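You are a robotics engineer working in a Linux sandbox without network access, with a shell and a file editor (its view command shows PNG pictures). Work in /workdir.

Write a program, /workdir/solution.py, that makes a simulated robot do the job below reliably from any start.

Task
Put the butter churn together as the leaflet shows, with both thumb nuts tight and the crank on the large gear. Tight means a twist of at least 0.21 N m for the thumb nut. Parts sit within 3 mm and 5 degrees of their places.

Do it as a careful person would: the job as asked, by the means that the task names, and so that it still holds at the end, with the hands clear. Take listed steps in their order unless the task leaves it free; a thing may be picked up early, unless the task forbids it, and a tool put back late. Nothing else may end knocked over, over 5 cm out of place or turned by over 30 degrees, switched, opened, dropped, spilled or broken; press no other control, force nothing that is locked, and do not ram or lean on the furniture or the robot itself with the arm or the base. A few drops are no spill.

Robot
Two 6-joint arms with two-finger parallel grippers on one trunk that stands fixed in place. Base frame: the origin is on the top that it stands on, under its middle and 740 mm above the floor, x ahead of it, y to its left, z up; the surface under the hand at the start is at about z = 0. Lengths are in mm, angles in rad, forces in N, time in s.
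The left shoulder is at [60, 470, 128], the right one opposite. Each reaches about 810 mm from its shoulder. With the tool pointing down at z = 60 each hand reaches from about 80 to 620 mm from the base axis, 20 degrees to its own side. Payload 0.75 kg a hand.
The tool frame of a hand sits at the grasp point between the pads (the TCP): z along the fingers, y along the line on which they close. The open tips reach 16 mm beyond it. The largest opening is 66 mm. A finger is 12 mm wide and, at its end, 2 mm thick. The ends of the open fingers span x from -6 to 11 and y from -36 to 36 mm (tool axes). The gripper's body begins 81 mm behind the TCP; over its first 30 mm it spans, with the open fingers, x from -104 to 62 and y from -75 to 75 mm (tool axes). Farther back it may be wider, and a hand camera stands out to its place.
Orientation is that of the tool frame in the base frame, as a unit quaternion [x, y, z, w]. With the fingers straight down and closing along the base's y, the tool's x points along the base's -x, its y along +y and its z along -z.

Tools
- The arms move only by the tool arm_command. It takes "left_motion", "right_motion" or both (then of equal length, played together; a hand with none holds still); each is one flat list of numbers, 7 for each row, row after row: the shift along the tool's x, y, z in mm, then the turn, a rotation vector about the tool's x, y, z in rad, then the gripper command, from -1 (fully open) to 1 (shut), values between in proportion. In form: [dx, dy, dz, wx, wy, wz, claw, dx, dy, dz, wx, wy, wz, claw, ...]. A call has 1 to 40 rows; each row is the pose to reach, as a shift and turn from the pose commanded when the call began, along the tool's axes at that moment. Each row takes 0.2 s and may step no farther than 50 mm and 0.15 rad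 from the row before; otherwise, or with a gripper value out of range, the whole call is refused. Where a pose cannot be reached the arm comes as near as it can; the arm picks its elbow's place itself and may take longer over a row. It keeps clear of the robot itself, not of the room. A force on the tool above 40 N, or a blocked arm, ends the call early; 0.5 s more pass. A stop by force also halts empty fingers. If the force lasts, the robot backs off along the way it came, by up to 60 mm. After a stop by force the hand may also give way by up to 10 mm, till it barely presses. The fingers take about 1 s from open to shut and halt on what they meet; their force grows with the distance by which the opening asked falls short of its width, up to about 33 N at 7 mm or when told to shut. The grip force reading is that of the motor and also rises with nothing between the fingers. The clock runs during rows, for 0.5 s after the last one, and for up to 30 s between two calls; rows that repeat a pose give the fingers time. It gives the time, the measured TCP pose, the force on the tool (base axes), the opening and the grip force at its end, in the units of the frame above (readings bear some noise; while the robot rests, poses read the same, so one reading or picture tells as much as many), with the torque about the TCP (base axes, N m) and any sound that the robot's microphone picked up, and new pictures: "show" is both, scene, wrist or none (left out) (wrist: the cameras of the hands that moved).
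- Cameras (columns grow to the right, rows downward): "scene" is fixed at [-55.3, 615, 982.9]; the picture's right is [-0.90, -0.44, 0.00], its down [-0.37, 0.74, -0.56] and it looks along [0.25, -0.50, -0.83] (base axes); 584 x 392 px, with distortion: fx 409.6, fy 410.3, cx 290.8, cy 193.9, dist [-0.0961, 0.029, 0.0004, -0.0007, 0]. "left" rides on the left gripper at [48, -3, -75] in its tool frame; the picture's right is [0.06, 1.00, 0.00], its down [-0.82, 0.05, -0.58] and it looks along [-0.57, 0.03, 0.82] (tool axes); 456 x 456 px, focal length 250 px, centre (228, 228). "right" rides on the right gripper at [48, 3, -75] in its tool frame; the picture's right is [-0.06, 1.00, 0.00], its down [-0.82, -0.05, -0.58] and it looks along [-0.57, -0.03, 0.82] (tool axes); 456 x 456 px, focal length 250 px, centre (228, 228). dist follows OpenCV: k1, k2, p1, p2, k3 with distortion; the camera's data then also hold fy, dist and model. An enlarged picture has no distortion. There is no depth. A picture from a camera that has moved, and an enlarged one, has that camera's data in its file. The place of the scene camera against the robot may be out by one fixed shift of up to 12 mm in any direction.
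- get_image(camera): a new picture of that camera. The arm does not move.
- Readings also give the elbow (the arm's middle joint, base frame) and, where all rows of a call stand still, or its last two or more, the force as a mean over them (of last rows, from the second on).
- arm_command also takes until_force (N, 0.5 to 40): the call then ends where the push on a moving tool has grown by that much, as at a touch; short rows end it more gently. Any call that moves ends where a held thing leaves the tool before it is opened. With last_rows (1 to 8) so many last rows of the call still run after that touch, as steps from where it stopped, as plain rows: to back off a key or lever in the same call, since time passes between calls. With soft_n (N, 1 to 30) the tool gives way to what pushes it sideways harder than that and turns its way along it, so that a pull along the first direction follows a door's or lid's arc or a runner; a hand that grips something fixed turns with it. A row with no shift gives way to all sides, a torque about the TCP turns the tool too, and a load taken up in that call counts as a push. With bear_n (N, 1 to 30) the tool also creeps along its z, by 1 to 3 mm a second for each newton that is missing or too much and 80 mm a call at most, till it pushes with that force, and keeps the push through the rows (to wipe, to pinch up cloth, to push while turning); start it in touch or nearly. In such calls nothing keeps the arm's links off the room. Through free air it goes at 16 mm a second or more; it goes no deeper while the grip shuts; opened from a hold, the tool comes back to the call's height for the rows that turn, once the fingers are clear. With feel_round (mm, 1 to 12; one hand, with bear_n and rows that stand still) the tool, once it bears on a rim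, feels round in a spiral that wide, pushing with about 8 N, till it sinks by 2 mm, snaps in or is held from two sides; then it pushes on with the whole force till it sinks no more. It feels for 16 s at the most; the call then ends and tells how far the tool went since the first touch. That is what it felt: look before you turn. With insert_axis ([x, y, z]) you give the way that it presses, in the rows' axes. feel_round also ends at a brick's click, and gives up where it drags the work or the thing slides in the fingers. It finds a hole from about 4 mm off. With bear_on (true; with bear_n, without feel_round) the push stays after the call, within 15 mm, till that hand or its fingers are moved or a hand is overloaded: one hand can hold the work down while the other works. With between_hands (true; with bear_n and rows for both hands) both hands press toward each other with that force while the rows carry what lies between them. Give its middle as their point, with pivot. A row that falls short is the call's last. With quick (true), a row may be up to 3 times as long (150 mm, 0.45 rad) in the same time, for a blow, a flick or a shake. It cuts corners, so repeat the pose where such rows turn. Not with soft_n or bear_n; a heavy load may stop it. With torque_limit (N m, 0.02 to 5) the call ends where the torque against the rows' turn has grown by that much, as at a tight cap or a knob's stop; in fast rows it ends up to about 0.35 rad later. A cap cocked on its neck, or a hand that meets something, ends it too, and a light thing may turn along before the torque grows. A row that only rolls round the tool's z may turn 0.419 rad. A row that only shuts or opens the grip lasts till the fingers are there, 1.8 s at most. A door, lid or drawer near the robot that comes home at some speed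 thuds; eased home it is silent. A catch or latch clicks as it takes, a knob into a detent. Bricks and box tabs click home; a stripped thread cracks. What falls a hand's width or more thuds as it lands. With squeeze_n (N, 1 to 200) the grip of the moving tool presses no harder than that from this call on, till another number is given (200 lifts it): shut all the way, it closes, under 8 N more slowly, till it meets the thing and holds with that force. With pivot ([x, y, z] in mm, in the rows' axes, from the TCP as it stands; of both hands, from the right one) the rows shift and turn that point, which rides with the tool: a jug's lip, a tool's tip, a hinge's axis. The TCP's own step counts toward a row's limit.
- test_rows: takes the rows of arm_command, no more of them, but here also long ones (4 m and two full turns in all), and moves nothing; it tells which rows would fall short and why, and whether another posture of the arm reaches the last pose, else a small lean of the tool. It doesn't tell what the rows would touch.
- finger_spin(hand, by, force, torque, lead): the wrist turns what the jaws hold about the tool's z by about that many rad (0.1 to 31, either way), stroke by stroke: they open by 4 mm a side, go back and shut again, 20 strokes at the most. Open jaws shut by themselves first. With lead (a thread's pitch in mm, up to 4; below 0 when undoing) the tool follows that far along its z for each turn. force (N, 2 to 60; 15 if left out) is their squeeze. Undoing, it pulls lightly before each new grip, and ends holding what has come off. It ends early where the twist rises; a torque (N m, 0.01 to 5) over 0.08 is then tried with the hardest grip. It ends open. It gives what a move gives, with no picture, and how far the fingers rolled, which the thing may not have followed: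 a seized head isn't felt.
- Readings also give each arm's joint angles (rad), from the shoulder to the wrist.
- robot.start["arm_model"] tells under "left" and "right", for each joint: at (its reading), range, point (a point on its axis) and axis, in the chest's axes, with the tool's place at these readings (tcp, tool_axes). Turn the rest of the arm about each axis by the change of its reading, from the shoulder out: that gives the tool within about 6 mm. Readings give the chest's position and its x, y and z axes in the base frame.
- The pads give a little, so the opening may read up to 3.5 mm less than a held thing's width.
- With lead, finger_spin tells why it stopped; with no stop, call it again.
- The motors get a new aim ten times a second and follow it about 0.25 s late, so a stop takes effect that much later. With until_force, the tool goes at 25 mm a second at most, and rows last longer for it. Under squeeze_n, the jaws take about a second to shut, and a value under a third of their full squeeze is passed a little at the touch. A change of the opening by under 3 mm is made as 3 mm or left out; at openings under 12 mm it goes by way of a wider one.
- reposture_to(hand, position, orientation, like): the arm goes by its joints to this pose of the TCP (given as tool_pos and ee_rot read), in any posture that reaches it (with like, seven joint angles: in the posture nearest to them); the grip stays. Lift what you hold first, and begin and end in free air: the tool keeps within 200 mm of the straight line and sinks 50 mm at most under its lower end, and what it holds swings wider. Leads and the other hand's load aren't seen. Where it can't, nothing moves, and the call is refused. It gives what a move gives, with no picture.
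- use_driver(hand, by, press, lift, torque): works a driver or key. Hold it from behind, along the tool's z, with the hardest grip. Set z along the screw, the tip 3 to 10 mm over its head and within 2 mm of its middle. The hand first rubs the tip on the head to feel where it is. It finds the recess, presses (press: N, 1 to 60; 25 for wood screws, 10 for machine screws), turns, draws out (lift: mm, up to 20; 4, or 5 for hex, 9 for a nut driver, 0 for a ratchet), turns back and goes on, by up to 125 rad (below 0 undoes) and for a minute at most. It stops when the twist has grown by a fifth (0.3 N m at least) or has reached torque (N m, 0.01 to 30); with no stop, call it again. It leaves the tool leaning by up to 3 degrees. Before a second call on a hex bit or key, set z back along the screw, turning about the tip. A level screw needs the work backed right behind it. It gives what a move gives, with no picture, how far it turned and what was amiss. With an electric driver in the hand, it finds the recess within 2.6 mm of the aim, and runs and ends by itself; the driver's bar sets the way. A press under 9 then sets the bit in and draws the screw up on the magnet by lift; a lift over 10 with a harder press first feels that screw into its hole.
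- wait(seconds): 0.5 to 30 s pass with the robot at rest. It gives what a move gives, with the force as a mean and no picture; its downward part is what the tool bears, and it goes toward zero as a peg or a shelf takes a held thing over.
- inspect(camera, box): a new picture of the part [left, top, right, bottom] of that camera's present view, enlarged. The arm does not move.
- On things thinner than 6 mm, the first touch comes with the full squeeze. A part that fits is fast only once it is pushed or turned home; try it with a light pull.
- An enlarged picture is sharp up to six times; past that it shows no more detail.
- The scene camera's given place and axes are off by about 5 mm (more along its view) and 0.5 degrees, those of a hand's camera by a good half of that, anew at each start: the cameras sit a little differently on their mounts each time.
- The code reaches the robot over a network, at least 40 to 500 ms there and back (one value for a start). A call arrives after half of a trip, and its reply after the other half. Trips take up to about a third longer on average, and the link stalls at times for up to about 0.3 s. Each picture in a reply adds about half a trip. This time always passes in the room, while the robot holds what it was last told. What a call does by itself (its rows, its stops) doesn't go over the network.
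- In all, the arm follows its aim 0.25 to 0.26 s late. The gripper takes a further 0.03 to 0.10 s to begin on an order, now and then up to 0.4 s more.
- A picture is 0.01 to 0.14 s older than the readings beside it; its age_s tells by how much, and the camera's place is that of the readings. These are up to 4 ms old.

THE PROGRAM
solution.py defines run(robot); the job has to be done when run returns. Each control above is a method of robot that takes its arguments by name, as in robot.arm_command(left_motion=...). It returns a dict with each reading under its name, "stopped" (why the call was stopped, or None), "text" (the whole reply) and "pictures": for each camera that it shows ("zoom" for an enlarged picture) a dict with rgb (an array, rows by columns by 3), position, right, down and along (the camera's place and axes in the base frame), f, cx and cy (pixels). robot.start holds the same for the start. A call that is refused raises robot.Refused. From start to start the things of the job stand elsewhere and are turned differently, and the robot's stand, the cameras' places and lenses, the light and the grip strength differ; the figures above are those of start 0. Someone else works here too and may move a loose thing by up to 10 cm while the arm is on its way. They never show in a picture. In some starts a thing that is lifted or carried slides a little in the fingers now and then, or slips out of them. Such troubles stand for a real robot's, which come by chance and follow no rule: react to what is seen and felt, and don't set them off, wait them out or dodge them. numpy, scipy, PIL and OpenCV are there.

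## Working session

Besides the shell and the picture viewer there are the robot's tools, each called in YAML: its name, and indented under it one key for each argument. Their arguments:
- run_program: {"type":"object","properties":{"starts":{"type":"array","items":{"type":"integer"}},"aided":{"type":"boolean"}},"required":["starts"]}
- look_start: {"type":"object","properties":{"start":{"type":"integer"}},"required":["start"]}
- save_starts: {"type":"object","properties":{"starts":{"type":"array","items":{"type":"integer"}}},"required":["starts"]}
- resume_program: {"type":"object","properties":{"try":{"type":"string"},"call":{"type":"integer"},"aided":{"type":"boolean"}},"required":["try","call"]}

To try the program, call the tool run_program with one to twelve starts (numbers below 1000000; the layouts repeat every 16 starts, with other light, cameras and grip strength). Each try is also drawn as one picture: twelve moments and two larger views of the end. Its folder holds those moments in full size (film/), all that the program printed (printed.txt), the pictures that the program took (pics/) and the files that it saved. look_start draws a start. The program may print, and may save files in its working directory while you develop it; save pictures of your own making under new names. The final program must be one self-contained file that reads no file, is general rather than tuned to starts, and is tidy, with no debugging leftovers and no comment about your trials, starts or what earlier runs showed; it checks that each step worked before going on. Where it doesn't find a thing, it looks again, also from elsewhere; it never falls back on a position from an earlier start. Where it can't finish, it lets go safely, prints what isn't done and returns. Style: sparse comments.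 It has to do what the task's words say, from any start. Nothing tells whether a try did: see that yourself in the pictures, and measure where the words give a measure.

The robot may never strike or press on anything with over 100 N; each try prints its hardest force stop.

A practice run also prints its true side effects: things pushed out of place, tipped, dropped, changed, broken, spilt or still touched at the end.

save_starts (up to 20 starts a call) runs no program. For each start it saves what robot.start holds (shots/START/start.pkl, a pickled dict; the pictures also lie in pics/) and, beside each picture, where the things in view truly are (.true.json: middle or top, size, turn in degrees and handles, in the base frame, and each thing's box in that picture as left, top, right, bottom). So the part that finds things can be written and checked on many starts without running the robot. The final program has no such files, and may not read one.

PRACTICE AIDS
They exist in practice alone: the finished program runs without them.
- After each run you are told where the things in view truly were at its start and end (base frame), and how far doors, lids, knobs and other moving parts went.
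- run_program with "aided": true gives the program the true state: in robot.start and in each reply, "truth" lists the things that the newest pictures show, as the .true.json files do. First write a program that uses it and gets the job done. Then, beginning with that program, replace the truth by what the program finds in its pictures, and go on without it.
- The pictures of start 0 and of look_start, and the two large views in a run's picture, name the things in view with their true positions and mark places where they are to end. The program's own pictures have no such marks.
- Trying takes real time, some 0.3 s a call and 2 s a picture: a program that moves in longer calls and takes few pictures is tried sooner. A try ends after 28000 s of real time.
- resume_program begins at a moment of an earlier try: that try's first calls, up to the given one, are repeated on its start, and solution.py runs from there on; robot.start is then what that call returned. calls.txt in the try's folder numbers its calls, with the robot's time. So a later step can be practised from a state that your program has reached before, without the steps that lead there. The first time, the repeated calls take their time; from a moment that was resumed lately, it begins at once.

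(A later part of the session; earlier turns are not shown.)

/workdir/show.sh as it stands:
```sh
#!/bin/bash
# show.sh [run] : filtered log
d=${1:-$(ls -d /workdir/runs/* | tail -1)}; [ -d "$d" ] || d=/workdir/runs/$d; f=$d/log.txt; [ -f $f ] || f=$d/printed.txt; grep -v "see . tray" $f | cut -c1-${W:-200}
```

```bash
cd /workdir && cat src/d_arm.py src/e_room.py src/f_bench.py
```

```text
# ---------------------------------------------------------------- moving an arm

def camera_mount(side):
    s = 1 if side == "left" else -1
    right, along = np.array([0.06 * s, 0.9982, 0]), np.array([-0.5738, 0.0346 * s, 0.8183])
    axes = Rotation.from_matrix(np.c_[right, np.cross(along, right), along]).as_matrix()
    return pose((47.5, -3 * s, -75.7), axes)


class Arm:
    """Moves are given in joint readings; the commands allow for each joint's sag and play."""

    PLAY = np.array([2.7, 13.5, 4.5, 2.2, 3.2, 2.2]) / 1000
    WIDEST = 66.0

    def __init__(self, robot, belief, side):
        self.robot, self.side = robot, side
        self.linkage = Linkage(robot.start, side)
        self.tool = Tool(belief, self.linkage)
        self.camera = Frame(belief, self.tool, camera_mount(side), spread(3, 3, 0.4, 0.4))
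        self.read(robot.start)
        self.command, self.sag = self.tool.q, np.zeros(6)
        self.opening, self.held = self.WIDEST, None

    def read(self, reply):
        T = pose(reply[self.side + "_tool_pos"], Rotation.from_quat(reply[self.side + "_ee_rot"]).as_matrix())
        self.tool.follow(self.linkage.blend(T, reply[self.side + "_joint angles"]))
        self.width = reply[self.side + "_grip_width"]
        self.reply = reply

    def strain(self, q):
        """Small in an easy posture, infinite near a joint's end or a singular posture."""
        bend = q[2] - self.linkage.crook
        spare = min((q - self.linkage.limits[:, 0]).min(), (self.linkage.limits[:, 1] - q).min(),
                    bend - 0.15, q[4] - 0.3, 1.6 - abs(q[3]), 1.9 - abs(q[0]))
        return np.inf if spare < 0.07 else 0.25 / spare + 0.1 * q[5] ** 2

    def send(self, commands, **options):
        """Play rows of commanded joints; tells whether they ran to their end."""
        claw = 1 - 2 * self.opening / self.WIDEST
        for first in range(0, len(commands), 40):
            batch, back = commands[first:first + 40], inv(self.linkage.forward(self.command))
            rows = [np.r_[step_of(back @ self.linkage.forward(q)), claw] for q in batch]
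            self.read(self.robot.arm_command(**{self.side + "_motion": np.ravel(rows).tolist()}, **options))
            self.command = batch[-1]
            if self.reply["stopped"] or "out of reach" in self.reply["text"]:
                self.command = self.tool.q + self.sag
                return False
        return True

    def follow(self, path, pace=28.0, learn=True):
        """Go along a path of joint readings, easing in and out. pace is in mm a row."""
        path = np.array([self.tool.q, *path])
        poses = [self.linkage.forward(q) for q in path]
        lengths = [max(norm(t[:3]), 300 * norm(t[3:]), 1e-6)
                   for t in (step_of(inv(a) @ b) for a, b in zip(poses, poses[1:]))]
        along = np.r_[0, np.cumsum(lengths)]
        count = int(along[-1] / pace) + (1 if along[-1] < 4 else 3)
        speed = np.minimum(np.minimum(np.arange(count) + 1, count - np.arange(count)), 3)
        marks = along[-1] * np.cumsum(speed) / speed.sum()
        path = np.array([np.interp(marks, along, joint) for joint in path.T]).T
        stands, commands = self.tool.q, []
        side = ((self.command - stands - self.sag) / self.PLAY).clip(-0.5, 0.5)
        for q in path:
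            moving = abs(q - stands) > 0.0007
            side = np.where(moving, np.sign(q - stands), side)
            stands = np.where(moving, q, stands)
            commands.append(q + self.sag + side * self.PLAY)
        ran = self.send(self.gentle(commands + commands[-1:]))
        if ran and learn:
            self.sag += (path[-1] - self.tool.q) * (0.7 if along[-1] > 40 else 0.3)
        return ran

    def gentle(self, commands):
        """Put in rows wherever one step would be too long."""
        rows = []
        for a, b in zip([self.command] + commands, commands):
            t = step_of(inv(self.linkage.forward(a)) @ self.linkage.forward(b))
            rows += list(np.linspace(a, b, 2 + int(max(norm(t[:3]) / 42, norm(t[3:]) / 0.125)))[1:])
        return rows

    def line_to(self, T):
        here = self.tool.world()
        shift, swing = T[:3, 3] - here[:3, 3], turn_of(T[:3, :3] @ here[:3, :3].T)
        shares = np.linspace(0, 1, 2 + int(norm(shift) / 10 + norm(swing) / 0.1))[1:]
        return [self.tool.inverse(pose(here[:3, 3] + s * shift, turn(s * swing) @ here[:3, :3])) for s in shares]

    def straight(self, T, pace=12.0, learn=True):
        if not self.follow(self.line_to(T), pace, learn):
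            raise Trouble("the %s arm was stopped: %s" % (self.side, self.reply["stopped"] or "out of reach"))

    def travel(self, stops, pace):
        for q in stops:
            count = int(abs(q - self.tool.q).max() / 0.05)
            if (count or q is stops[-1]) and not self.follow(np.linspace(self.tool.q, q, count + 2)[1:], pace):
                raise Trouble("the %s arm was stopped: %s" % (self.side, self.reply["stopped"] or "out of reach"))

    def settle(self, T, within=1.0, tries=5):
        for _ in range(tries):
            error = step_of(inv(self.tool.world()) @ T)
            if norm(error[:3]) < within and norm(error[3:]) < within / 80:
                break
            self.straight(T)

    def zero(self):
        """Have the commanded pose set outright, since rows only tell how it changes."""
        q, T = self.tool.q, self.linkage.forward(self.tool.q)
        self.read(self.robot.reposture_to(hand=self.side, position=T[:3, 3].tolist(),
                                          orientation=Rotation.from_matrix(T[:3, :3]).as_quat().tolist()))
        self.command, self.sag = q, np.zeros(6)

    def relax(self):
        """Command the pose where the arm stands, so that it pushes on nothing."""
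        self.send(self.gentle([self.tool.q + self.sag]))

    def grip(self, opening, **options):
        self.opening = opening
        self.send([self.command] * 3, **options)


# ---------------------------------------------------------------- keeping clear

def padded(solids):
    """The planes of convex solids as one array."""
    faces = [planes(s) for s in solids]
    return np.array([np.resize(f, (max(map(len, faces)), 4)) for f in faces])


class Room:
    """The gap between one arm, with what it carries, and everything else."""

    LINK_RADIUS, BODY_MARGIN, FAR = 48.0, 7.0, 40.0

    def __init__(self, arm, things, opening, load=None, grasp=None):
        self.arm = arm
        others = [t.points() for t in things if t.known and t is not load]
        self.points = np.vstack(others + [np.zeros((0, 3))])
        x, y, _ = arm.linkage.shoulder
        columns = [(x, side * y, z, r) for side in (1, -1) for z, r in ((25, 105), (70, 70), (120, 70), (170, 70))]
        columns += [(0, 0, z, 60) for z in range(20, 500, 40)]
        self.fixed = np.vstack([arc(*c)[::12, :3] for c in columns])
        self.floor = max([t.shape.height + 15 for t in things if not t.known], default=0)
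        # The leaflet leans back just beyond the work.
        self.back = max(self.points[:, 0].max(initial=0), 450)
        solids = hand_solids(opening) + ([apply(grasp, s) for s in load.shape.bulk] if load else [])
        self.corners, self.faces = np.vstack(solids), padded(solids)
        self.faces[2:6, :, 3] -= self.BODY_MARGIN

    def gap(self, q):
        T = self.arm.tool.forward(q)
        corners = apply(T, self.corners)
        gaps = [self.FAR, corners[:, 2].min() - self.floor, (self.back + 0.45 * corners[:, 2] - corners[:, 0]).min()]
        points = np.vstack([self.points, self.fixed])
        points = points[((points > corners.min(0) - self.FAR) & (points < corners.max(0) + self.FAR)).all(1)]
        if len(points):
            gaps.append((self.faces[..., :3] @ apply(inv(T), points).T + self.faces[..., 3:]).max(1).min())
        joints = self.arm.linkage.chain(self.arm.tool.bent(q))[1]
        tall = self.points[self.points[:, 2] > 60]
        for a, b in ((joints[1], joints[2]), (joints[2], joints[3])):
            if len(tall):
                share = ((tall - a) @ (b - a) / norm(b - a) ** 2).clip(0, 1)
                gaps.append(norm(tall - a - share[:, None] * (b - a), axis=1).min() - self.LINK_RADIUS)
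        return min(gaps)

    def cost(self, T, least=1.0):
        """How awkward a pose is; infinite where it cannot be had."""
        q = self.arm.tool.inverse(T)
        strain = self.arm.strain(q)
        if strain == np.inf:
            return strain
        gap = self.gap(q)
        return np.inf if gap < least else strain + 3 / (gap - least + 1)

    def clear(self, stops, margin):
        """Whether the way through stops keeps the margin, which tapers off toward both ends."""
        ends = [(self.arm.tool.forward(q), min(0.8 * gap, gap) - 0.5)
                for q, gap in ((q, self.gap(q)) for q in (stops[0], stops[-1]))]
        for a, b in zip(stops, stops[1:]):
            for q in np.linspace(a, b, 2 + int(norm((b - a) * (500, 500, 350, 200, 200, 130)) / 10))[1:]:
                T = self.arm.tool.forward(q)
                room = [gap + 0.3 * np.hypot(*(T - end)[:2, 3]) + 4 * norm(T[:3, :3] - end[:3, :3]) for end, gap in ends]
                if self.gap(q) < min(margin, *room):
                    return False
        return True

    def lifted(self, q, height):
        """The posture above q, drawn in toward the shoulder as far as that height asks."""
        T = self.arm.tool.forward(q)
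        T[2, 3] = max(T[2, 3], height)
        inward = np.r_[(self.arm.linkage.shoulder - T[:3, 3])[:2], 0]
        for share in np.arange(0, 0.6, 0.02):
            above = self.arm.tool.inverse(pose(share * inward) @ T)
            if self.arm.strain(above) < np.inf:
                return above
        return q

    def detours(self, start, goal):
        low = min(self.arm.tool.forward(q)[2, 3] for q in (start, goal))
        for rise in (0, 25, 50, 80, 110, 150, 190, 230, 280, 340):
            yield [self.lifted(start, low + rise), self.lifted(goal, low + rise)]
        rng = np.random.default_rng(0)
        for _ in range(250):
            height, near = low + rng.uniform(20, 300), (start, goal)[rng.integers(2)]
            T = pose(np.r_[rng.uniform(-220, 220, 2), 0]) @ self.arm.tool.forward(near)
            middle = self.lifted(self.arm.tool.inverse(T), height)
            if self.arm.strain(middle) < np.inf:
                yield [self.lifted(start, height), middle, self.lifted(goal, rng.uniform(low, height))]

    def route(self, goal):
        start = self.arm.tool.q
        for margin in (22, 12):
            for stops in self.detours(start, goal):
                if self.clear([start, *stops, goal], margin):
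                    return [*stops, goal]
        raise Trouble("the %s arm has no clear way" % self.arm.side)


# ---------------------------------------------------------------- looking

class Bench:
    """The robot, the things on the table and what the hand cameras tell of them."""

    KINDS = ["stand", "lid", "dasher", "jar", "nut", "nut", "small gear", "large gear", "crank", "tray", "tray"]

    def __init__(self, robot):
        self.robot, self.belief = robot, Belief()
        self.arms = [Arm(robot, self.belief, side) for side in ("left", "right")]
        self.things = [Thing(self.belief, kind) for kind in self.KINDS]
        self.active = None

    def thing(self, kind):
        return next(t for t in self.things if t.kind == kind)

    def room(self, arm):
        return Room(arm, self.things, arm.width, arm.held, arm.held and arm.held.local)

    def park(self, arm):
        x, y, _ = arm.linkage.shoulder
        rest = arm.tool.inverse(pose((x + 200, y, 330), pointing(0)))
        if abs(rest - arm.tool.q).max() > 0.1:
            arm.travel(self.room(arm).route(rest), 28)

    def travel(self, arm, T):
        for other in self.arms:
            if other is not arm:
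                self.park(other)
        arm.travel(self.room(arm).route(arm.tool.inverse(T)), 18 if arm.held else 28)

    def picture(self, arm):
        return View(self.robot.get_image(camera=arm.side)["pictures"][arm.side])

    def close_up(self, arm, points):
        """An enlarged picture round some points of the base frame, or None if they are out of view."""
        seen = apply(inv(arm.camera.world()), points)
        uv = 228 + 250 * seen[:, :2] / seen[:, 2:].clip(1)
        uv = uv[(abs(uv - 228) < 228).all(1)]
        if not len(uv):
            return None
        half = np.clip(np.ptp(uv, axis=0).max() * 0.6 + 8, 38, 227)
        middle = np.clip((uv.min(0) + uv.max(0)) / 2, half, 456 - half)
        box = [int(v) for v in (*(middle - half), *(middle + half))]
        return View(self.robot.inspect(camera=arm.side, box=box)["pictures"]["zoom"])

    def screens(self, arm, thing):
        """What may hide a thing from the arm's camera."""
        eye = inv(arm.camera.world())
        screens = [(inv(arm.camera.local), [planes(s) for s in hand_solids(arm.width)[:4]], 1.0)]
        for other in self.things:
            if other.known and other is not thing and other.shape.solids:
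                touching = other.fitted and thing is not None and thing.fitted
                screens.append((eye @ other.world(), other.shape.solids, 0.2 if touching else 1.0))
        return screens

    def match(self, arm, view, thing):
        T, J = self.belief.relative(arm.camera, thing)
        return Match(view, thing.shape, T, J @ self.belief.cov @ J.T, self.screens(arm, thing)).run()

    def observe(self, arm, view, thing):
        """Refine a thing's pose. True if it is seen, False if it is missed, None if it is not in view."""
        if view is None:
            return None
        match = self.match(arm, view, thing)
        if len(match.edges) < 30:
            return None
        if match.quality < 0.55:
            return False
        self.belief.update(arm.camera, thing, match.seen, match.information)
        return True

    def look(self, arm):
        view = self.picture(arm)
        return {t: self.observe(arm, view, t) for t in self.things if t.known and t.kind != "tray"}

    def study(self, arm, thing, points=None):
        return self.observe(arm, self.close_up(arm, thing.points() if points is None else points), thing)

    def sight_fingers(self, arm, view):
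        T, J = self.belief.relative(arm.camera, arm.tool)
        match = Match(view, finger_shape(arm.width), T, J @ self.belief.cov @ J.T, []).run()
        if match.quality > 0.75:
            self.belief.update(arm.camera, arm.tool, match.seen, match.information)

    def vantage(self, arm, point, distance, slant=None, bearing=None):
        """A tool pose that shows point in the clear upper part of the picture, or None."""
        ray = apply(arm.camera.local, np.array([0, -0.4, 0.92]) * distance)
        room, options = self.room(arm), []
        for lean in np.arange(-30, 51, 10) * DEG:
            for yaw in np.arange(24) * PI / 12:
                R = pointing(yaw, lean)
                T = pose(point - R @ ray, R)
                q = arm.tool.inverse(T)
                cost = arm.strain(q) + 0.3 * norm(q - arm.tool.q) + 4 * (lean - (slant or 0)) ** 2
                options.append((cost + (0 if bearing is None else 2 * wrap(yaw - bearing) ** 2), T))
        for cost, T in sorted(options, key=lambda o: o[0]):
            if cost < np.inf and room.cost(T, 15) < np.inf:
                return T
        return None
```

```bash
cd /workdir && cat src/g_search.py src/h_handling.py dev/hooks.py
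```

```text
# ---------------------------------------------------------------- finding things

class Sweep:
    """Guesses (x, y, yaw) at where a picture shows a shape that stands on the table."""

    def __init__(self, view, eye, shape, masks, clear):
        self.view, self.eye, self.shape, self.masks, self.clear = view, eye, shape, masks, clear
        edges = shape.edges[abs(shape.edges[:, 5]) < 0.5]
        edges = edges[~blocked(edges[:, :3], np.array([0, 0, 1e4]), shape.solids, -0.15)]
        self.edges = edges[np.linspace(0, len(edges) - 1, 70).astype(int)]

    def seeds(self, count):
        """Guesses that put a spot of the shape on a pixel of its colour; small patches get their share."""
        colour, spots = next(iter(self.shape.spots.items()))
        mask = cv2.morphologyEx(np.uint8(self.masks[colour] & self.clear), cv2.MORPH_OPEN, np.ones((2, 2)))
        _, labels, stats, _ = cv2.connectedComponentsWithStats(mask)
        pixels, area = np.argwhere(mask)[:, ::-1], stats[labels[mask > 0], cv2.CC_STAT_AREA]
        if not len(pixels):
            return np.zeros((0, 3))
        weight = 1 / area.clip((self.shape.girth * self.view.f / self.eye[2, 3]) ** 2)
        count = min(count, 60 * len(pixels))
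        rays = self.view.rays(RNG.choice(pixels, count, p=weight / weight.sum())) @ self.eye[:3, :3].T
        x, y, z = RNG.choice(spots, count).T
        points = self.eye[:2, 3] + rays[:, :2] * ((z + 2 - self.eye[2, 3]) / rays[:, 2].clip(None, -0.01))[:, None]
        yaw = RNG.uniform(0, self.shape.period, count)
        return np.c_[points - np.c_[x * np.cos(yaw) - y * np.sin(yaw), x * np.sin(yaw) + y * np.cos(yaw)], yaw]

    def scores(self, guesses, blur):
        view, back = self.view, inv(self.eye)
        R = back[:3, :3] @ Rotation.from_rotvec(guesses * (0, 0, 1)).as_matrix()
        p = apply(back, guesses * (1, 1, 0) + (0, 0, 2))
        uv, normals = view.project_all(R, p, self.edges)
        score = (view.support(uv, normals, blur, self.shape.contrast) * view.at(self.clear, uv)).mean(1)
        for colour, spots in self.shape.spots.items():
            uv = view.pixels(spots @ R.transpose(0, 2, 1) + p[:, None])
            shown = view.inside(uv) & view.at(self.clear, uv)
            score *= 0.1 + ((view.at(self.masks[colour], uv) & shown).sum(1) / (shown.sum(1) + 1)) ** 1.5
        return score

    def distinct(self, guesses, blur, count):
        scores, kept = self.scores(guesses, blur), []
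        guesses = guesses[np.argsort(-scores)[:(scores > 0.06).sum()]]
        while len(guesses) and len(kept) < count:
            kept.append(guesses[0])
            apart = norm(guesses[:, :2] - guesses[0, :2], axis=1) / self.shape.radius
            if self.shape.radius > 35 and self.shape.period:
                apart += abs(wrap(guesses[:, 2] - guesses[0, 2], self.shape.period))
            guesses = guesses[apart > (0.5 if self.shape.radius > 35 else 1.2)]
        return np.reshape(kept, (-1, 3))

    def run(self, allowed):
        """The likeliest poses in the camera's frame."""
        guesses = self.seeds(40000 if "any" in self.shape.spots else 12000)
        guesses = guesses[allowed(guesses[:, :2])]
        grain = self.eye[2, 3] / self.view.f
        coarse, fine = (1.1 * 2 ** round(np.log2(max(max(self.shape.radius, 25) / grain / k, 1))) for k in (22, 44))
        for blur, count in ((coarse, 10), (fine, 6)):
            if len(guesses):
                scale = blur * grain * np.array([1, 1, 1.5 / self.shape.radius])
                guesses = self.distinct(guesses, blur, count)[:, None] + scale * RNG.standard_normal((200, 3))
                guesses = guesses.reshape(-1, 3)
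        return [inv(self.eye) @ flat(x, y, 2, yaw) for x, y, yaw in (self.distinct(guesses, fine, 3) if len(guesses) else [])]


class Search(Bench):
    REGION = np.array([(0, -620), (560, 780)])
    STATIONS = [(330, 170), (330, 470), (170, 330), (450, 330), (330, -130), (330, -370), (170, -260), (450, -260),
                (200, 30), (450, 30), (200, 600), (420, 620), (200, -480), (420, -500)]

    def unscreened(self, arm, view, thing):
        """A mask of the pixels that show neither the fingers nor another known thing."""
        mask = np.ones(view.rgb.shape[:2], np.uint8)
        solids = [apply(inv(arm.camera.local), s) for s in hand_solids(arm.width)[:4]]
        for other in self.things:
            if other.known and other is not thing and other.shape.solids:
                solids += [apply(inv(arm.camera.world()) @ other.world(), s) for s in other.shape.bulk]
        for solid in solids:
            if solid[:, 2].max() > 20:
                cv2.fillConvexPoly(mask, cv2.convexHull(view.pixels(solid).clip(-9999, 9999).astype(np.int32)), 0)
        return cv2.erode(mask, np.ones((3, 3), np.uint8)) > 0

    def vacant(self, thing, places):
        """At which places a thing could stand, among the things that are known."""
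        free = ((places > self.REGION[0]) & (places < self.REGION[1])).all(1)
        for other in self.things:
            kinds = {other.kind, thing.kind}
            if other.known and other is not thing and ("tray" not in kinds or kinds <= {"tray", "stand"}):
                if other.world()[2, 3] < 12:
                    free &= norm(places - other.world()[:2, 3], axis=1) > 0.8 * (other.shape.girth + thing.shape.girth)
        return free

    def sweep(self, arm, view, white, thing):
        eye = arm.camera.world()

        def allowed(places):
            return self.vacant(thing, places) & (norm(places - eye[:2, 3], axis=1) < 120 + eye[2, 3])
        return Sweep(view, eye, thing.shape, view.colours(white), self.unscreened(arm, view, thing)).run(allowed)

    def trial(self, arm, view, thing, T, slack, tries=500):
        """A match that starts from pose T in the camera's frame, pinned to its line of sight."""
        J = adjoint(inv(arm.camera.world() @ T)) @ arm.camera.jacobian()
        cov = J @ self.belief.cov @ J.T + np.diag(spread(40, 2.5, 0.5, 30) ** 2)
        sight = T[:3, :3].T @ T[:3, 3] / norm(T[:3, 3])
        pinned = np.diag(np.r_[np.zeros(5), (thing.shape.radius / slack / 1.5) ** 2])
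        pinned[:3, :3] = (np.eye(3) - np.outer(sight, sight)) / slack ** 2
        middle = adjoint(pose((0, 0, -thing.shape.edges[:, 2].mean())))
        cov = np.linalg.inv(np.linalg.inv(cov) + middle.T @ pinned @ middle)
        return Match(view, thing.shape, T, cov, self.screens(arm, thing)).run(tries)

    def best_twin(self, arm, view, thing, T):
        """The best match among the turns at which a thing looks much the same."""
        trials = [self.trial(arm, view, thing, T @ flat(0, 0, 0, yaw), 0.6, 200) for yaw in thing.shape.twins]
        return max(trials, key=lambda match: match.quality + match.crown)

    def spot(self, arm, view, thing):
        """Look for a thing anywhere in a picture, and make sure of it in an enlarged one."""
        small, white = thing.shape.radius < 40, view.white()
        for T in self.sweep(arm, view, white, thing):
            rough = self.trial(arm, view, thing, T, 2.5)
            if rough.shown() < 0.62 or rough.quality < (0.3 if small else 0.65):
                continue
            zoom = self.close_up(arm, apply(arm.camera.world() @ rough.T, thing.shape.points))
            guesses = [rough.T] + (self.sweep(arm, zoom, white, thing)[:2] if small else [])
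            match = max((self.trial(arm, zoom, thing, T, 1.5, 1500) for T in guesses), key=lambda m: m.quality)
            if match.quality > 0.5:
                match = self.best_twin(arm, zoom, thing, match.T)
            if match.quality > (0.8 if thing.kind == "tray" else 0.7) and match.shown() > 0.62:
                self.put_on_table(thing, arm.camera.world() @ match.T)
                self.belief.update(arm.camera, thing, match.seen, match.information)
                return True
        return False

    def put_on_table(self, thing, T):
        level = thing.kind in ("stand", "tray")
        thing.put(None, flat(*T[:2, 3], 0 if level else 2.5, yaw_of(T)),
                  spread(100, 0.1, 0.03, 20) if level else spread(100, 2, 0.8, 20))
        thing.known = True

    def scan(self, arm):
        """Refine what is known and look for the rest."""
        view, missed = self.picture(arm), set()
        for thing in self.things:
            if thing.known and thing.kind != "tray":
                self.observe(arm, view, thing)
        for thing in self.things:
            if not thing.known and thing.kind not in missed and not self.spot(arm, view, thing):
                missed.add(thing.kind)

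    def visit(self, place, distance, bearing=None):
        """Scan a place on the table with the nearer arm."""
        arm = self.arms[int(place[1] < 20)]
        T = self.vantage(arm, np.array([*place, 0.0]), distance, -15 * DEG, bearing)
        if T is not None:
            self.travel(arm, T)
            self.scan(arm)

    def survey(self, wanted):
        for bearing in (None, PI / 2, -PI / 2):
            for place in self.STATIONS:
                if all(thing.known for thing in wanted):
                    return
                self.visit(place, 450, bearing)


# ---------------------------------------------------------------- picking and placing

class Hold:
    """Where the fingertips go on a part, and at which turns about the upright they may close."""

    def __init__(self, point, width, turns=None, spare=14.0, pad=2.5):
        self.point, self.width, self.opening, self.pad = np.array(point, float), width, width + spare, pad
        self.turns = np.arange(24) * PI / 12 if turns is None else turns

    def grasps(self, lean):
        """Poses of the tool in the part's frame."""
        for yaw in self.turns:
            R = pointing(yaw, lean)
            yield pose(self.point + (0, 0, 5 * abs(np.sin(lean))) - R @ (self.pad, 0, 16), R)


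HOLDS = {
    "jar": [Hold((50 * np.cos(a), 50 * np.sin(a), JAR_TOP - 24), 4, (a - PI / 2, a + PI / 2), 22)
            for a in np.arange(16) * PI / 8],
    "dasher": [Hold((0, 0, 103), 11.8, spare=18)],
    "lid": [Hold((66, 0, 7), 36, (PI,)), Hold((-66, 0, 7), 36, (0,))],
    "nut": [Hold((0, 0, 4), 27.2, np.arange(12) * PI / 6 + PI / 12, pad=0)],
    "small gear": [Hold((0, 0, 11), 17.6)],
    "large gear": [Hold((0, 0, 11.5), 19)],
    "crank": [Hold((-14, 0, 2), 22, (0, PI))],
}


class Seat:
    """A place for a part: its mating point goes to spot on base, after sliding down by entry."""

    def __init__(self, base, spot, entry, turns=None, mate=(0, 0, 0)):
        self.base, self.spot, self.entry, self.mate = base, pose(spot), entry, pose(mate)
        self.turns = np.arange(24) * PI / 12 if turns is None else turns

    def local(self, yaw):
        return self.spot @ flat(0, 0, 0, yaw) @ inv(self.mate)

    def world(self, yaw, lift=0.0):
        return (self.base.world() if self.base else np.eye(4)) @ raised(self.local(yaw), lift)


class Hands(Bench):
    HOVER = 50.0

    def placing(self, room, grasp, seat):
        """The easiest turn at which a part held by grasp goes to its seat, and its cost."""
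        def cost(yaw):
            above = room.cost(seat.world(yaw, seat.entry + 12) @ grasp, 4)
            return above if above == np.inf else above + room.arm.strain(room.arm.tool.inverse(seat.world(yaw) @ grasp))
        return min((cost(yaw), yaw) for yaw in seat.turns)

    def plan(self, arm, part, seat):
        """The cheapest hold and grasp with which one arm takes a part to its seat."""
        options = []
        for hold in HOLDS[part.kind]:
            if not options or hold.opening != options[-1][1].opening:
                room = Room(arm, self.things, hold.opening)
            for lean in np.array([0, 12, -12, 24, -24, 36]) * DEG:
                for grasp in hold.grasps(lean):
                    T = part.world() @ grasp
                    options.append((room.cost(T) + arm.strain(arm.tool.inverse(raised(T, 30))) + 15 * lean ** 2, hold, grasp))
        best = (np.inf, None, None)
        for cost, hold, grasp in sorted(options, key=lambda o: o[0]):
            if cost + 1 >= best[0]:
                break
            if seat:
                cost += self.placing(Room(arm, self.things, hold.opening, part, inv(grasp)), grasp, seat)[0]
            if cost < best[0]:
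                best = (cost, hold, grasp)
        return best

    def pick(self, arm, part, hold, grasp):
        arm.grip(hold.opening)
        depth = part.shape.height - hold.point[2]
        self.travel(arm, raised(part.world() @ grasp, self.HOVER))
        self.look(arm)
        self.study(arm, part)
        arm.straight(raised(part.world() @ grasp, depth + 6))
        arm.settle(raised(part.world() @ grasp, depth + 6), 1.5)
        self.study(arm, part)
        arm.straight(raised(part.world() @ grasp, 2))
        arm.settle(part.world() @ grasp, 1.0)
        arm.relax()
        arm.grip(0)
        local = inv(arm.tool.world()) @ part.world()
        local[1, 3] -= apply(local, hold.point)[1]
        part.put(arm.tool, local, spread(1.5, 1.5, 3, 4))
        arm.held = part
        arm.straight(raised(arm.tool.world(), 30), 8)
        self.study(arm, part)

    def release(self, arm, part, base, opening):
        arm.relax()
        arm.grip(opening)
        part.put(base, inv(base.world()) @ part.world() if base else part.world(), spread(1, 1, 1, 2))
        arm.held = None

    def offset(self, arm, seat, yaw, q=None):
        """How far the held part's mating point is from its seat: x, y, height and turn."""
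        T = inv(seat.world(yaw) @ seat.mate) @ arm.tool.forward(arm.tool.q if q is None else q) @ arm.held.local @ seat.mate
        return np.r_[T[:3, 3], yaw_of(T)]

    def posture(self, arm, seat, yaw, wanted):
        """The joints that give a wanted offset with the waist and the elbow left as they are."""
        q, free = arm.tool.q.copy(), np.eye(6)[[1, 3, 4, 5]]
        for _ in range(3):
            now = self.offset(arm, seat, yaw, q)
            rates = np.array([self.offset(arm, seat, yaw, q + 1e-4 * joint) - now for joint in free]) * 1e4
            q += np.linalg.solve(rates.T, wanted - now) @ free
        return q

    def aim(self, arm, seat, yaw, wanted, within):
        """Nudge the wrist till a dip of the shoulder alone would give the wanted offset."""
        levers = np.array([0, 0, 0, 200, 200, 0.5 * arm.held.shape.radius])
        for _ in range(9):
            q = self.posture(arm, seat, yaw, wanted)
            miss = (q - arm.tool.q) * levers
            if norm(miss) < within:
                break
            arm.follow([np.where(abs(miss) > within / 2, q, arm.tool.q)])

    def dip(self, arm, seat, yaw, height, learn=False):
        q = arm.tool.q.copy()
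        q[1] = self.posture(arm, seat, yaw, (0, 0, height, 0))[1]
        arm.follow([q], 2, learn)
        return self.offset(arm, seat, yaw)[2]

    def engage(self, arm, seat, yaw, level, centre=(0, 0)):
        """Peck lightly, in ever wider rings, till the part slips past the rim at level."""
        rings = [(0, 0)] * 2 + polygon(0.8, 4) + polygon(1.5, 7)
        for aside in rings:
            if self.offset(arm, seat, yaw)[2] < level + 1.2:
                self.dip(arm, seat, yaw, level + 3)
            self.aim(arm, seat, yaw, (*np.add(centre, aside), level, 0), 0.4)
            if self.dip(arm, seat, yaw, level - 4) < level - 2:
                return True
        return False


# ================= dev hooks
import pickle as _pk, time as _tm, os as _os
_print = print
_log = [None]
def print(*a, **k):
    if _log[0] is None: _log[0] = open('log.txt', 'w', buffering=1)
    _print(*a, file=_log[0], **k)
np.set_printoptions(precision=2, suppress=True, linewidth=170)
NAMES={'churn stand':'stand','churn jar':'jar','churn dasher':'dasher','churn lid':'lid','small gear':'small gear','large gear':'large gear','churn crank':'crank','thumb nut':'nut','grey prep tray':'tray','teal prep tray':'tray'}
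class Logged:
    def __init__(s, robot, n=0):
        s.r = robot; s.start = robot.start; s.Refused = robot.Refused; s.n = n; s.truth = {}; s.note(robot.start); s.last = robot.start
    def note(s, o):
        for t in o.get('truth') or []:
            if t['name'] in NAMES:
                key = t['name'] + (str(t['centre'][1] > 100) if t['name'] == 'thumb nut' else '')
                s.truth[key] = t
    def __getattr__(s, name):
        f = getattr(s.r, name)
        def g(**kw):
            s.n += 1
            out = f(**kw); s.note(out); s.last = out
            if out.get('stopped'): print('  !! STOP', s.n, out['stopped'])
            extra = [l for l in out['text'].split('\n') if not l.startswith(('clock', 'left_', 'right_', 'chest', 'left joints', 'right joints', 'truth')) and 'times; it has' not in l]
            if extra and name not in ('get_image', 'inspect'): print('  >>', s.n, name, ' | '.join(extra)[:500])
            return out
        return g
    def __getstate__(s): return {}
    def __setstate__(s, d): pass
def P6(T):
    return '(%.1f %.1f %.1f | %.1f %.1f yaw %.1f)' % (*T[:3, 3], *np.degrees(T[:2, 2]), np.degrees(yaw_of(T)))
DRAW = True
_cnt = [0]
_match0 = Bench.match
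def _match(self, arm, view, thing):
    m = _match0(self, arm, view, thing)
    if len(m.edges) >= 30:
        d = step_of(inv(m.guess) @ m.T)
        print('    %d see %s %s f%d n%d q%.2f m%.2f' % (self.robot.n, arm.side[0], thing.kind, view.f, len(m.edges), m.quality, m.crown), d[:3], np.degrees(d[3:]))
        overlay(self, view, m)
    return m
def overlay(self, view, m):
    if not hasattr(view, 'ov'): view.ov = cv2.resize(view.rgb, None, fx=2, fy=2, interpolation=cv2.INTER_CUBIC); view.n = self.robot.n
    for u in view.pixels(apply(m.T, m.edges[:, :3])):
        cv2.circle(view.ov, (int(u[0] * 32 + 8), int(u[1] * 32 + 8)), 14, (0, 255, 0) if m.quality > .55 else (255, 0, 255), -1, cv2.LINE_AA, 4)
    cv2.imwrite('ov%04d.jpg' % view.n, view.ov[..., ::-1], [1, 88])
Bench.match = _match
import sys as _sys, types as _ty
def _module():
    m = _ty.ModuleType('churn'); _sys.modules['churn'] = m
    for k, v in list(globals().items()):
        if isinstance(v, type) and v.__module__ in (__name__, 'churn'): v.__module__ = 'churn'; setattr(m, k, v)
def checkpoint(obj, name):
    _module()
    _pk.dump((obj, obj.robot.n), open('ck_%s.pkl' % name, 'wb')); print('== CHECKPOINT', name, 'call', obj.robot.n)
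def restore(robot, path):
    _module()
    obj, n = _pk.load(open(path, 'rb')); r = Logged(robot, n); obj.robot = r
    for a in obj.arms: a.robot = r
    for t in obj.things: t.shape = SHAPES[t.kind]
    return obj
def seed_truth(B):
    for key, t in B.robot.truth.items():
        if key in B.seeded: continue
        th = next(x for x in B.things if x.kind == NAMES[t['name']] and not x.known); B.seeded[key] = th
        z = 4 if th.kind not in ('stand', 'tray') and t['foot_top_z'][0] > 2 else 0
        big = th.kind in ('stand', 'tray')
        th.put(None, flat(*t['centre'][:2], z, t['yaw'] * DEG), spread(1, .1 if big else .5, .03 if big else .5, 1)); th.known = True
MOVES = []
_follow0 = Arm.follow
def _follow(self, path, pace=28.0, learn=True):
    q0, c0, s0 = self.tool.q.copy(), self.command.copy(), self.sag.copy()
    r = _follow0(self, path, pace, learn)
    MOVES.append((self.side, self.robot.n, q0, c0, s0, np.array(path[-1]), self.command.copy(), self.tool.q.copy(), learn, self.held.kind if self.held else None))
    _pk.dump(MOVES, open('moves.pkl', 'wb'))
    if VERBOSE: print('      %d want' % self.robot.n, ((path[-1] - q0) * 1000).round(0), 'miss', ((self.tool.q - path[-1]) * 1000).round(1), 'e', ((self.command - self.tool.q) * 1000).round(0))
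    return r
VERBOSE = False
Arm.follow = _follow
_dip0 = Hands.dip
def _dip(self, arm, seat, yaw, height, learn=False):
    o = self.offset(arm, seat, yaw); r = _dip0(self, arm, seat, yaw, height, learn); n = self.offset(arm, seat, yaw)
    print('    %d dip to %.1f from' % (self.robot.n, height), o * (1, 1, 1, 57.3), 'got', n * (1, 1, 1, 57.3), 'F', arm.reply[arm.side + '_force'])
    return r
Hands.dip = _dip
_trial0 = Search.trial
def _trial(self, arm, view, thing, T, slack, tries=500):
    m = _trial0(self, arm, view, thing, T, slack, tries)
    if view.f > 260 and (slack > 1 and m.quality > .45): print('      %d try %s f%d n%d q%.2f c%.2f' % (self.robot.n, thing.kind, view.f, len(m.edges), m.quality, m.crown), P6(arm.camera.world() @ m.T))
    return m
Search.trial = _trial
_twin0 = Search.best_twin
def _twin(self, arm, view, thing, T):
    m = _twin0(self, arm, view, thing, T)
    print('      %d twin %s q%.2f c%.2f' % (self.robot.n, thing.kind, m.quality, m.crown), P6(arm.camera.world() @ m.T)); overlay(self, view, m)
    return m
Search.best_twin = _twin
_spot0 = Search.spot
def _spot(self, arm, view, thing):
    r = _spot0(self, arm, view, thing)
    if r: print('  %d FOUND %s' % (self.robot.n, thing.kind), P6(thing.world()))
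    return r
Search.spot = _spot
def errors(B):
    out = []
    for t in B.things:
        tr = [x for x in B.robot.truth.values() if NAMES[x['name']] == t.kind]
        if not t.known or not tr: out.append('%s %s' % (t.kind, 'MISSING' if not t.known else '?')); continue
        W = t.world(); x = min(tr, key=lambda x: norm(W[:2, 3] - x['centre'][:2]))
        out.append('%s %.0f/%.0f' % (t.kind[:5], norm(W[:2, 3] - x['centre'][:2]), wrap(yaw_of(W) / DEG - x['yaw'], t.shape.period / DEG or 1)))
    return ' '.join(out)
```

```bash
cd /workdir && for f in survey0 e6 e7 e10 e11 e14; do echo "#### $f"; cat dev/$f.py; done; ls runs
```

```text
#### survey0
def survey0(robot, cls):
    B = cls(Logged(robot)); B.seeded = {}
    seed_truth(B)
    for arm in B.arms: B.sight_fingers(arm, View(robot.start['pictures'][arm.side]))
    for arm in B.arms:
        B.park(arm); q = arm.tool.q; arm.zero(); print('zero', (arm.tool.q - q) * 1000)
    for arm, pts in zip(B.arms, ([(340, 100), (350, 430)], [(340, 0), (340, -260), (200, -260)])):
        for p in pts:
            T = B.vantage(arm, np.array([*p, 0.]), 430)
            B.travel(arm, T); print('at', P6(arm.tool.world()), 'want', P6(T), 'sag', arm.sag * 1000)
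            v = B.picture(arm); seed_truth(B)
            for t in B.things:
                if t.known: B.observe(arm, v, t)
    return B
def st(arm, t=''):
    r = arm.reply
    print('  [%s] %d' % (t, arm.robot.n), P6(arm.tool.world()), 'w', arm.width, 'gf', r[arm.side + '_grip_force'], 'F', r[arm.side + '_force'], 'sag', (arm.sag * 1000).round(0), 'held', P6(arm.held.world()) if arm.held else None)
#### e6
def run(robot):
    B = survey0(robot, Hands); checkpoint(B, 'survey')
    stand, jar, dasher = B.thing('stand'), B.thing('jar'), B.thing('dasher')
    arm = B.arms[0]
    for part, seat in ((jar, Seat(stand, (0, 0, RECESS_Z), 7)), (dasher, Seat(stand, (0, 0, RECESS_Z + JAR_FLOOR), 115))):
        t0 = _tm.process_time(); c, hold, grasp = B.plan(arm, part, seat); print('plan', c, P6(grasp), _tm.process_time() - t0)
        B.pick(arm, part, hold, grasp); st(arm, 'picked'); print('in hand', P6(inv(part.local)), 'meant', P6(grasp))
        c, yaw = B.placing(B.room(arm), inv(part.local), seat); print(c, yaw)
        at = lambda lift: seat.world(yaw, lift) @ inv(part.local)
        B.travel(arm, at(seat.entry + 12)); st(arm, 'above')
        part.loosen(spread(1, 1, 1, 1)); B.look(arm); arm.settle(at(seat.entry + 4), .7); B.look(arm); arm.settle(at(seat.entry + 4), .7); st(arm, 'aimed')
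        for lift in ([2, -2, -6] if part is jar else [10, 2, -2, -6]):
            arm.straight(at(lift), 8, lift > 0); st(arm, 'down %d' % lift)
        B.look(arm)
        B.release(arm, part, stand, hold.opening); st(arm, 'released')
        arm.straight(raised(arm.tool.world(), 60)); B.look(arm); print(P6(part.local))
        B.travel(arm, B.vantage(arm, apply(stand.world(), (0, 0, 80)), 280, 30 * DEG)); B.look(arm); B.study(arm, part); print(P6(part.local))
        checkpoint(B, part.kind)
#### e7
def run(robot):
    global VERBOSE
    B = restore(robot, '/workdir/runs/011_start0/ck_dasher.pkl')
    stand, jar, dasher, part = B.thing('stand'), B.thing('jar'), B.thing('dasher'), B.thing('lid')
    arm = B.arms[1]
    seat = Seat(stand, (0, 0, SHOULDER_Z - SPIGOT), 35, (0, PI))
    c, hold, grasp = B.plan(arm, part, seat); print('plan', c, P6(grasp))
    B.pick(arm, part, hold, grasp); st(arm, 'picked'); print('in hand', P6(inv(part.local)), 'meant', P6(grasp))
    c, yaw = B.placing(B.room(arm), inv(part.local), seat); print(c, yaw)
    at = lambda lift: seat.world(yaw, lift) @ inv(part.local)
    B.travel(arm, at(seat.entry + 20)); st(arm, 'above')
    part.loosen(spread(1, 1, 1, 1)); B.look(arm); print('in hand', P6(inv(part.local)))
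    VERBOSE = True
    arm.settle(at(seat.entry + 4), 1.5); B.look(arm); st(arm, 'near')
    checkpoint(B, 'lidnear')
    d = apply(inv(seat.world(yaw)) @ dasher.world(), (0, 0, 145)); print('dasher top', d)
    print('engage', B.engage(arm, seat, yaw, 35, d[:2])); part.loosen(spread(.3, .3, 1, .3)); B.look(arm)
    print('engage', B.engage(arm, seat, yaw, 27)); part.loosen(spread(.3, .3, 2, .3)); B.look(arm); st(arm)
    for h in (16, 10, 4, -1):
        arm.straight(at(h), 4, False); part.loosen(spread(.3, .3, 2, .3)); B.look(arm); print(h, B.offset(arm, seat, yaw)); st(arm)
    B.release(arm, part, stand, hold.opening); st(arm, 'released'); VERBOSE = False
    arm.straight(raised(arm.tool.world(), 40)); B.look(arm); print(P6(part.local))
    B.travel(arm, B.vantage(arm, apply(stand.world(), (0, 0, 140)), 240, 30 * DEG)); B.look(arm); B.study(arm, part); print(P6(part.local), P6(dasher.local))
    checkpoint(B, part.kind)
#### e10
def run(robot):
    global VERBOSE
    B = restore(robot, '/workdir/runs/015_start0/ck_lid.pkl')
    stand, jar, dasher, lid = B.thing('stand'), B.thing('jar'), B.thing('dasher'), B.thing('lid')
    dasher.put(lid, inv(lid.world()) @ pose(apply(stand.world(), (0,0,22)), dasher.world()[:3,:3]), spread(.7,.7,.5,3))
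    arm = B.arms[1]
    part = min((t for t in B.things if t.kind == 'nut'), key=lambda t: t.world()[1, 3])
    seats = [Seat(stand, (x, 0, 147.3), 17) for x in (-POST_X, POST_X)]
    plans = [B.plan(arm, part, s) for s in seats]; print([p[0] for p in plans])
    k = int(plans[1][0] < plans[0][0]); seat = seats[k]; c, hold, grasp = plans[k]
    print('plan', k, c, P6(grasp))
    B.pick(arm, part, hold, grasp); st(arm, 'picked'); print('in hand', P6(inv(part.local)), 'meant', P6(grasp))
    c, yaw = B.placing(B.room(arm), inv(part.local), seat); print(c, yaw)
    at = lambda lift: seat.world(yaw, lift) @ inv(part.local)
    B.travel(arm, at(seat.entry + 20)); st(arm, 'above')
    part.loosen(spread(.3, .3, 1, 1)); B.look(arm); print('in hand', P6(inv(part.local)))
    VERBOSE = True
    arm.settle(at(seat.entry + 5), 1.5); B.look(arm); B.study(arm, stand, apply(seat.world(yaw), rod(25, 0, 30))); st(arm, 'near')
    checkpoint(B, 'nutnear')
    B.aim(arm, seat, yaw, (0, 0, 17, 0), .4)
    for h in (15, 13, 11, 9):
        B.dip(arm, seat, yaw, h); part.loosen(spread(.1, .1, .5, .3)); v = B.close_up(arm, apply(seat.world(yaw), rod(30, 0, 30)))
        for t in (lid, stand, part): B.observe(arm, v, t)
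        print(B.offset(arm, seat, yaw)); st(arm)
    checkpoint(B, 'nuton')
    r = B.robot.finger_spin(hand=arm.side, by=6.28, force=15, lead=1.25); arm.read(r); print(r['text']); st(arm)
    B.close_up(arm, apply(seat.world(yaw), rod(30, 0, 30)))
    r = B.robot.finger_spin(hand=arm.side, by=6.28, force=15, lead=1.25); arm.read(r); print(r['text']); st(arm)
    B.close_up(arm, apply(seat.world(yaw), rod(30, 0, 30)))
#### e11
def run(robot):
    global VERBOSE
    B = restore(robot, '/workdir/runs/016_start0/ck_nuton.pkl')
    stand, jar, dasher, lid = B.thing('stand'), B.thing('jar'), B.thing('dasher'), B.thing('lid')
    arm = B.arms[1]; part = arm.held
    seat = Seat(stand, (-POST_X, 0, 147.3), 17)
    def see():
        part.loosen(spread(.1, .1, 1, 10)); stand.loosen(spread(.7, 0, 0, .5))
        v = B.close_up(arm, apply(seat.world(0), rod(40, -10, 30)))
        for t in (lid, stand, part): B.observe(arm, v, t)
        print('nut', P6(part.local), 'lid', P6(lid.local), 'stand', P6(stand.local), [(t['centre'], t['yaw']) for k, t in B.robot.truth.items() if 'nutFalse' in k or 'stand' in k])
    def roll(to, rate, **kw):
        n = int(abs(to - arm.command[5]) / rate) + 1
        c = arm.command.copy(); rows = []
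        for a in np.linspace(0, to - c[5], n + 1)[1:]: rows += [0, 0, 0, 0, 0, a, 1 - 2 * arm.opening / 66]
        arm.read(B.robot.arm_command(right_motion=rows, **kw)); c[5] = arm.tool.q[5] if arm.reply['stopped'] else to; arm.command = c
        print('   rolled to', round(arm.tool.q[5], 3), 'cmd', to, 'torque', arm.reply['right_torque'], 'F', arm.reply['right_force'], 'w', arm.width, arm.reply['right_grip_force'], arm.reply['clock'])
        return not arm.reply['stopped']
    B.release(arm, part, stand, 38); see()
    for k in range(12):
        roll(-2.62, .4)
        T = arm.tool.world(); T[:3, 3] = apply(part.world(), (0, 0, 21)); T[:3, :3] = pointing(np.arctan2(-T[1, 0], -T[0, 0]))
        arm.settle(T, 1.0); st(arm); see()
        arm.grip(0, squeeze_n=20)
        ok = roll(2.62, .2, torque_limit=0.12)
        if not ok: break
        arm.grip(38)
    checkpoint(B, 'snug')
    see()
    arm.grip(0, squeeze_n=200)
    for k in range(24):
        if arm.tool.q[5] > 2.8:
            arm.grip(38); roll(arm.tool.q[5] - PI, .4); arm.grip(0)
        roll(arm.command[5] + .05, .02)
        if k % 4 == 3: see()
#### e14
def run(robot):
    B = Search(Logged(robot))
    for arm in B.arms: B.sight_fingers(arm, View(robot.start['pictures'][arm.side]))
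    for arm in B.arms:
        B.park(arm); arm.zero()
    B.survey(B.things)
    print('ERR', B.robot.n, errors(B))
002_start1
003_start2
004_start2
005_start18
006_start18
007_start18
009_start0
010_start0
011_start0
012_start0
013_start0
014_start0
015_start0
016_start0
017_start0
018_start0
019_start0
020_start1
020_start10
020_start11
020_start12
020_start2
020_start3
020_start4
020_start5
020_start6
020_start7
020_start8
020_start9
021_start17
021_start23
022_start17
022_start23
```

View /workdir/start0/pics/000_scene.png

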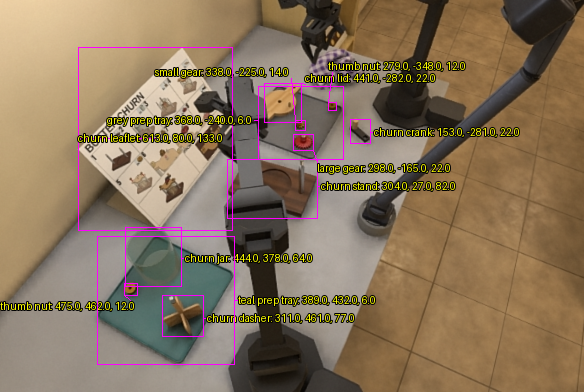

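```bash
cd /workdir && ./show.sh 022_start17 | grep -i "large" | head -40; ./show.sh 022_start23 | grep -i "large" | head -40; ls runs/022_start17 runs/022_start17/pics | head -100
```

```text
      11 try large gear f1499 n481 q0.70 c0.54 (280.4 -29.4 1.1 | 0.2 0.6 yaw 89.4)
      11 try large gear f1499 n501 q0.69 c0.46 (280.3 -28.8 1.8 | 0.4 0.0 yaw 7.5)
      11 twin large gear q0.70 c0.55 (280.4 -29.4 1.1 | 0.2 0.6 yaw 89.4)
      12 try large gear f1499 n505 q0.71 c0.44 (280.1 -28.6 1.5 | 0.4 0.1 yaw 7.5)
      12 twin large gear q0.70 c0.55 (280.2 -29.3 0.8 | 0.1 0.5 yaw 89.5)
      39 try large gear f1499 n550 q0.67 c0.60 (278.7 -31.0 -0.7 | 0.9 -0.5 yaw 89.2)
      39 try large gear f1499 n557 q0.58 c0.33 (278.6 -31.6 0.2 | -0.2 -0.3 yaw 154.3)
      39 twin large gear q0.67 c0.60 (278.7 -31.0 -0.8 | 0.9 -0.6 yaw 89.2)
      40 try large gear f1499 n554 q0.61 c0.45 (278.4 -31.8 -0.2 | -0.1 -0.4 yaw 72.5)
      40 twin large gear q0.68 c0.58 (278.5 -31.2 -1.0 | 0.9 -0.5 yaw 89.2)
      41 try large gear f1499 n554 q0.58 c0.47 (278.3 -31.8 -0.8 | -0.1 -0.4 yaw 72.5)
      41 twin large gear q0.67 c0.57 (278.3 -31.6 -1.1 | -0.2 -0.5 yaw 88.9)
      57 try large gear f1499 n553 q0.77 c0.59 (278.3 -32.0 1.4 | 0.1 0.6 yaw 88.8)
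      57 try large gear f1499 n552 q0.69 c0.41 (278.4 -31.9 1.6 | -0.0 0.7 yaw 105.1)
      57 twin large gear q0.74 c0.61 (278.3 -32.0 1.3 | 0.0 0.7 yaw 88.8)
  57 FOUND large gear (278.3 -31.6 2.1 | 0.0 0.5 yaw 88.8)
ERR 57 stand 5/0 lid 4/-0 dashe 6/0 jar 5/0 nut 5/-0 nut 3/-0 small 4/-0 large 5/-0 crank 4/0 tray 7/-1 tray 6/-0
      38 try large gear f1499 n515 q0.60 c0.63 (287.6 -157.4 1.8 | 0.5 -0.2 yaw 173.6)
      38 try large gear f1499 n514 q0.55 c0.42 (287.5 -157.6 2.4 | -0.7 -0.2 yaw 9.9)
      38 twin large gear q0.62 c0.63 (287.5 -157.5 2.0 | 0.5 -0.2 yaw 173.7)
      51 try large gear f1499 n504 q0.64 c0.58 (287.5 -157.7 1.4 | 0.4 -0.8 yaw 75.5)
      51 try large gear f1499 n512 q0.60 c0.47 (287.5 -157.9 2.0 | -0.0 -0.5 yaw 10.0)
      51 twin large gear q0.66 c0.62 (287.5 -158.0 2.4 | -0.1 -0.5 yaw 173.7)
      57 try large gear f1499 n568 q0.73 c0.43 (288.1 -160.0 2.0 | -0.0 0.1 yaw 75.5)
      57 try large gear f1499 n575 q0.65 c0.54 (288.1 -160.7 1.2 | 0.1 0.7 yaw 173.6)
      57 twin large gear q0.66 c0.53 (288.1 -160.6 1.2 | 0.1 0.7 yaw 173.6)
      58 try large gear f1499 n582 q0.65 c0.50 (288.2 -159.9 2.1 | 0.1 0.2 yaw 91.9)
      58 twin large gear q0.67 c0.52 (288.3 -160.4 1.5 | 0.2 0.8 yaw 173.6)
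      62 try large gear f1499 n559 q0.69 c0.53 (287.1 -160.1 1.8 | 0.2 0.1 yaw 91.9)
      62 try large gear f1499 n559 q0.66 c0.46 (287.0 -160.3 1.6 | 0.2 0.1 yaw 75.5)
      62 twin large gear q0.68 c0.52 (287.1 -160.1 1.8 | 0.1 0.1 yaw 91.9)
      63 try large gear f1499 n544 q0.65 c0.41 (287.2 -160.4 1.6 | -0.1 0.3 yaw 75.5)
      63 twin large gear q0.70 c0.47 (287.3 -160.3 1.6 | 0.1 0.2 yaw 91.9)
  63 FOUND large gear (287.5 -159.8 2.2 | 0.1 0.1 yaw 91.9)
ERR 63 stand 3/-1 lid 3/-0 dashe 4/-0 jar 4/0 nut 4/-0 nut 3/-0 small 4/-0 large 3/-82 crank 3/-0 tray 5/-0 tray 3/-0
runs/022_start17:
calls.txt
film
film.png
log.txt
moves.pkl
ov0010.jpg
ov0011.jpg
ov0012.jpg
ov0014.jpg
ov0018.jpg
ov0019.jpg
ov0020.jpg
ov0021.jpg
ov0023.jpg
ov0026.jpg
ov0029.jpg
ov0035.jpg
ov0036.jpg
ov0037.jpg
ov0038.jpg
ov0039.jpg
ov0040.jpg
ov0041.jpg
ov0044.jpg
ov0045.jpg
ov0048.jpg
ov0051.jpg
ov0056.jpg
ov0057.jpg
pics
printed.txt
solution.py

runs/022_start17/pics:
000_left.json
000_left.png
000_right.json
000_right.png
000_scene.json
000_scene.png
011_left.json
011_left.png
012_zoom.json
012_zoom.png
013_zoom.json
013_zoom.png
014_zoom.json
014_zoom.png
015_zoom.json
015_zoom.png
017_zoom.json
017_zoom.png
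021_left.json
021_left.png
022_zoom.json
022_zoom.png
023_zoom.json
023_zoom.png
024_zoom.json
024_zoom.png
025_zoom.json
025_zoom.png
026_zoom.json
026_zoom.png
027_zoom.json
027_zoom.png
032_left.json
032_left.png
036_left.json
036_left.png
037_zoom.json
037_zoom.png
044_right.json
044_right.png
045_zoom.json
045_zoom.png
046_zoom.json
046_zoom.png
047_zoom.json
047_zoom.png
048_zoom.json
048_zoom.png
049_zoom.json
049_zoom.png
050_zoom.json
050_zoom.png
054_right.json
054_right.png
055_zoom.json
055_zoom.png
059_right.json
059_right.png
063_right.json
063_right.png
070_left.json
070_left.png
071_zoom.json
071_zoom.png
```

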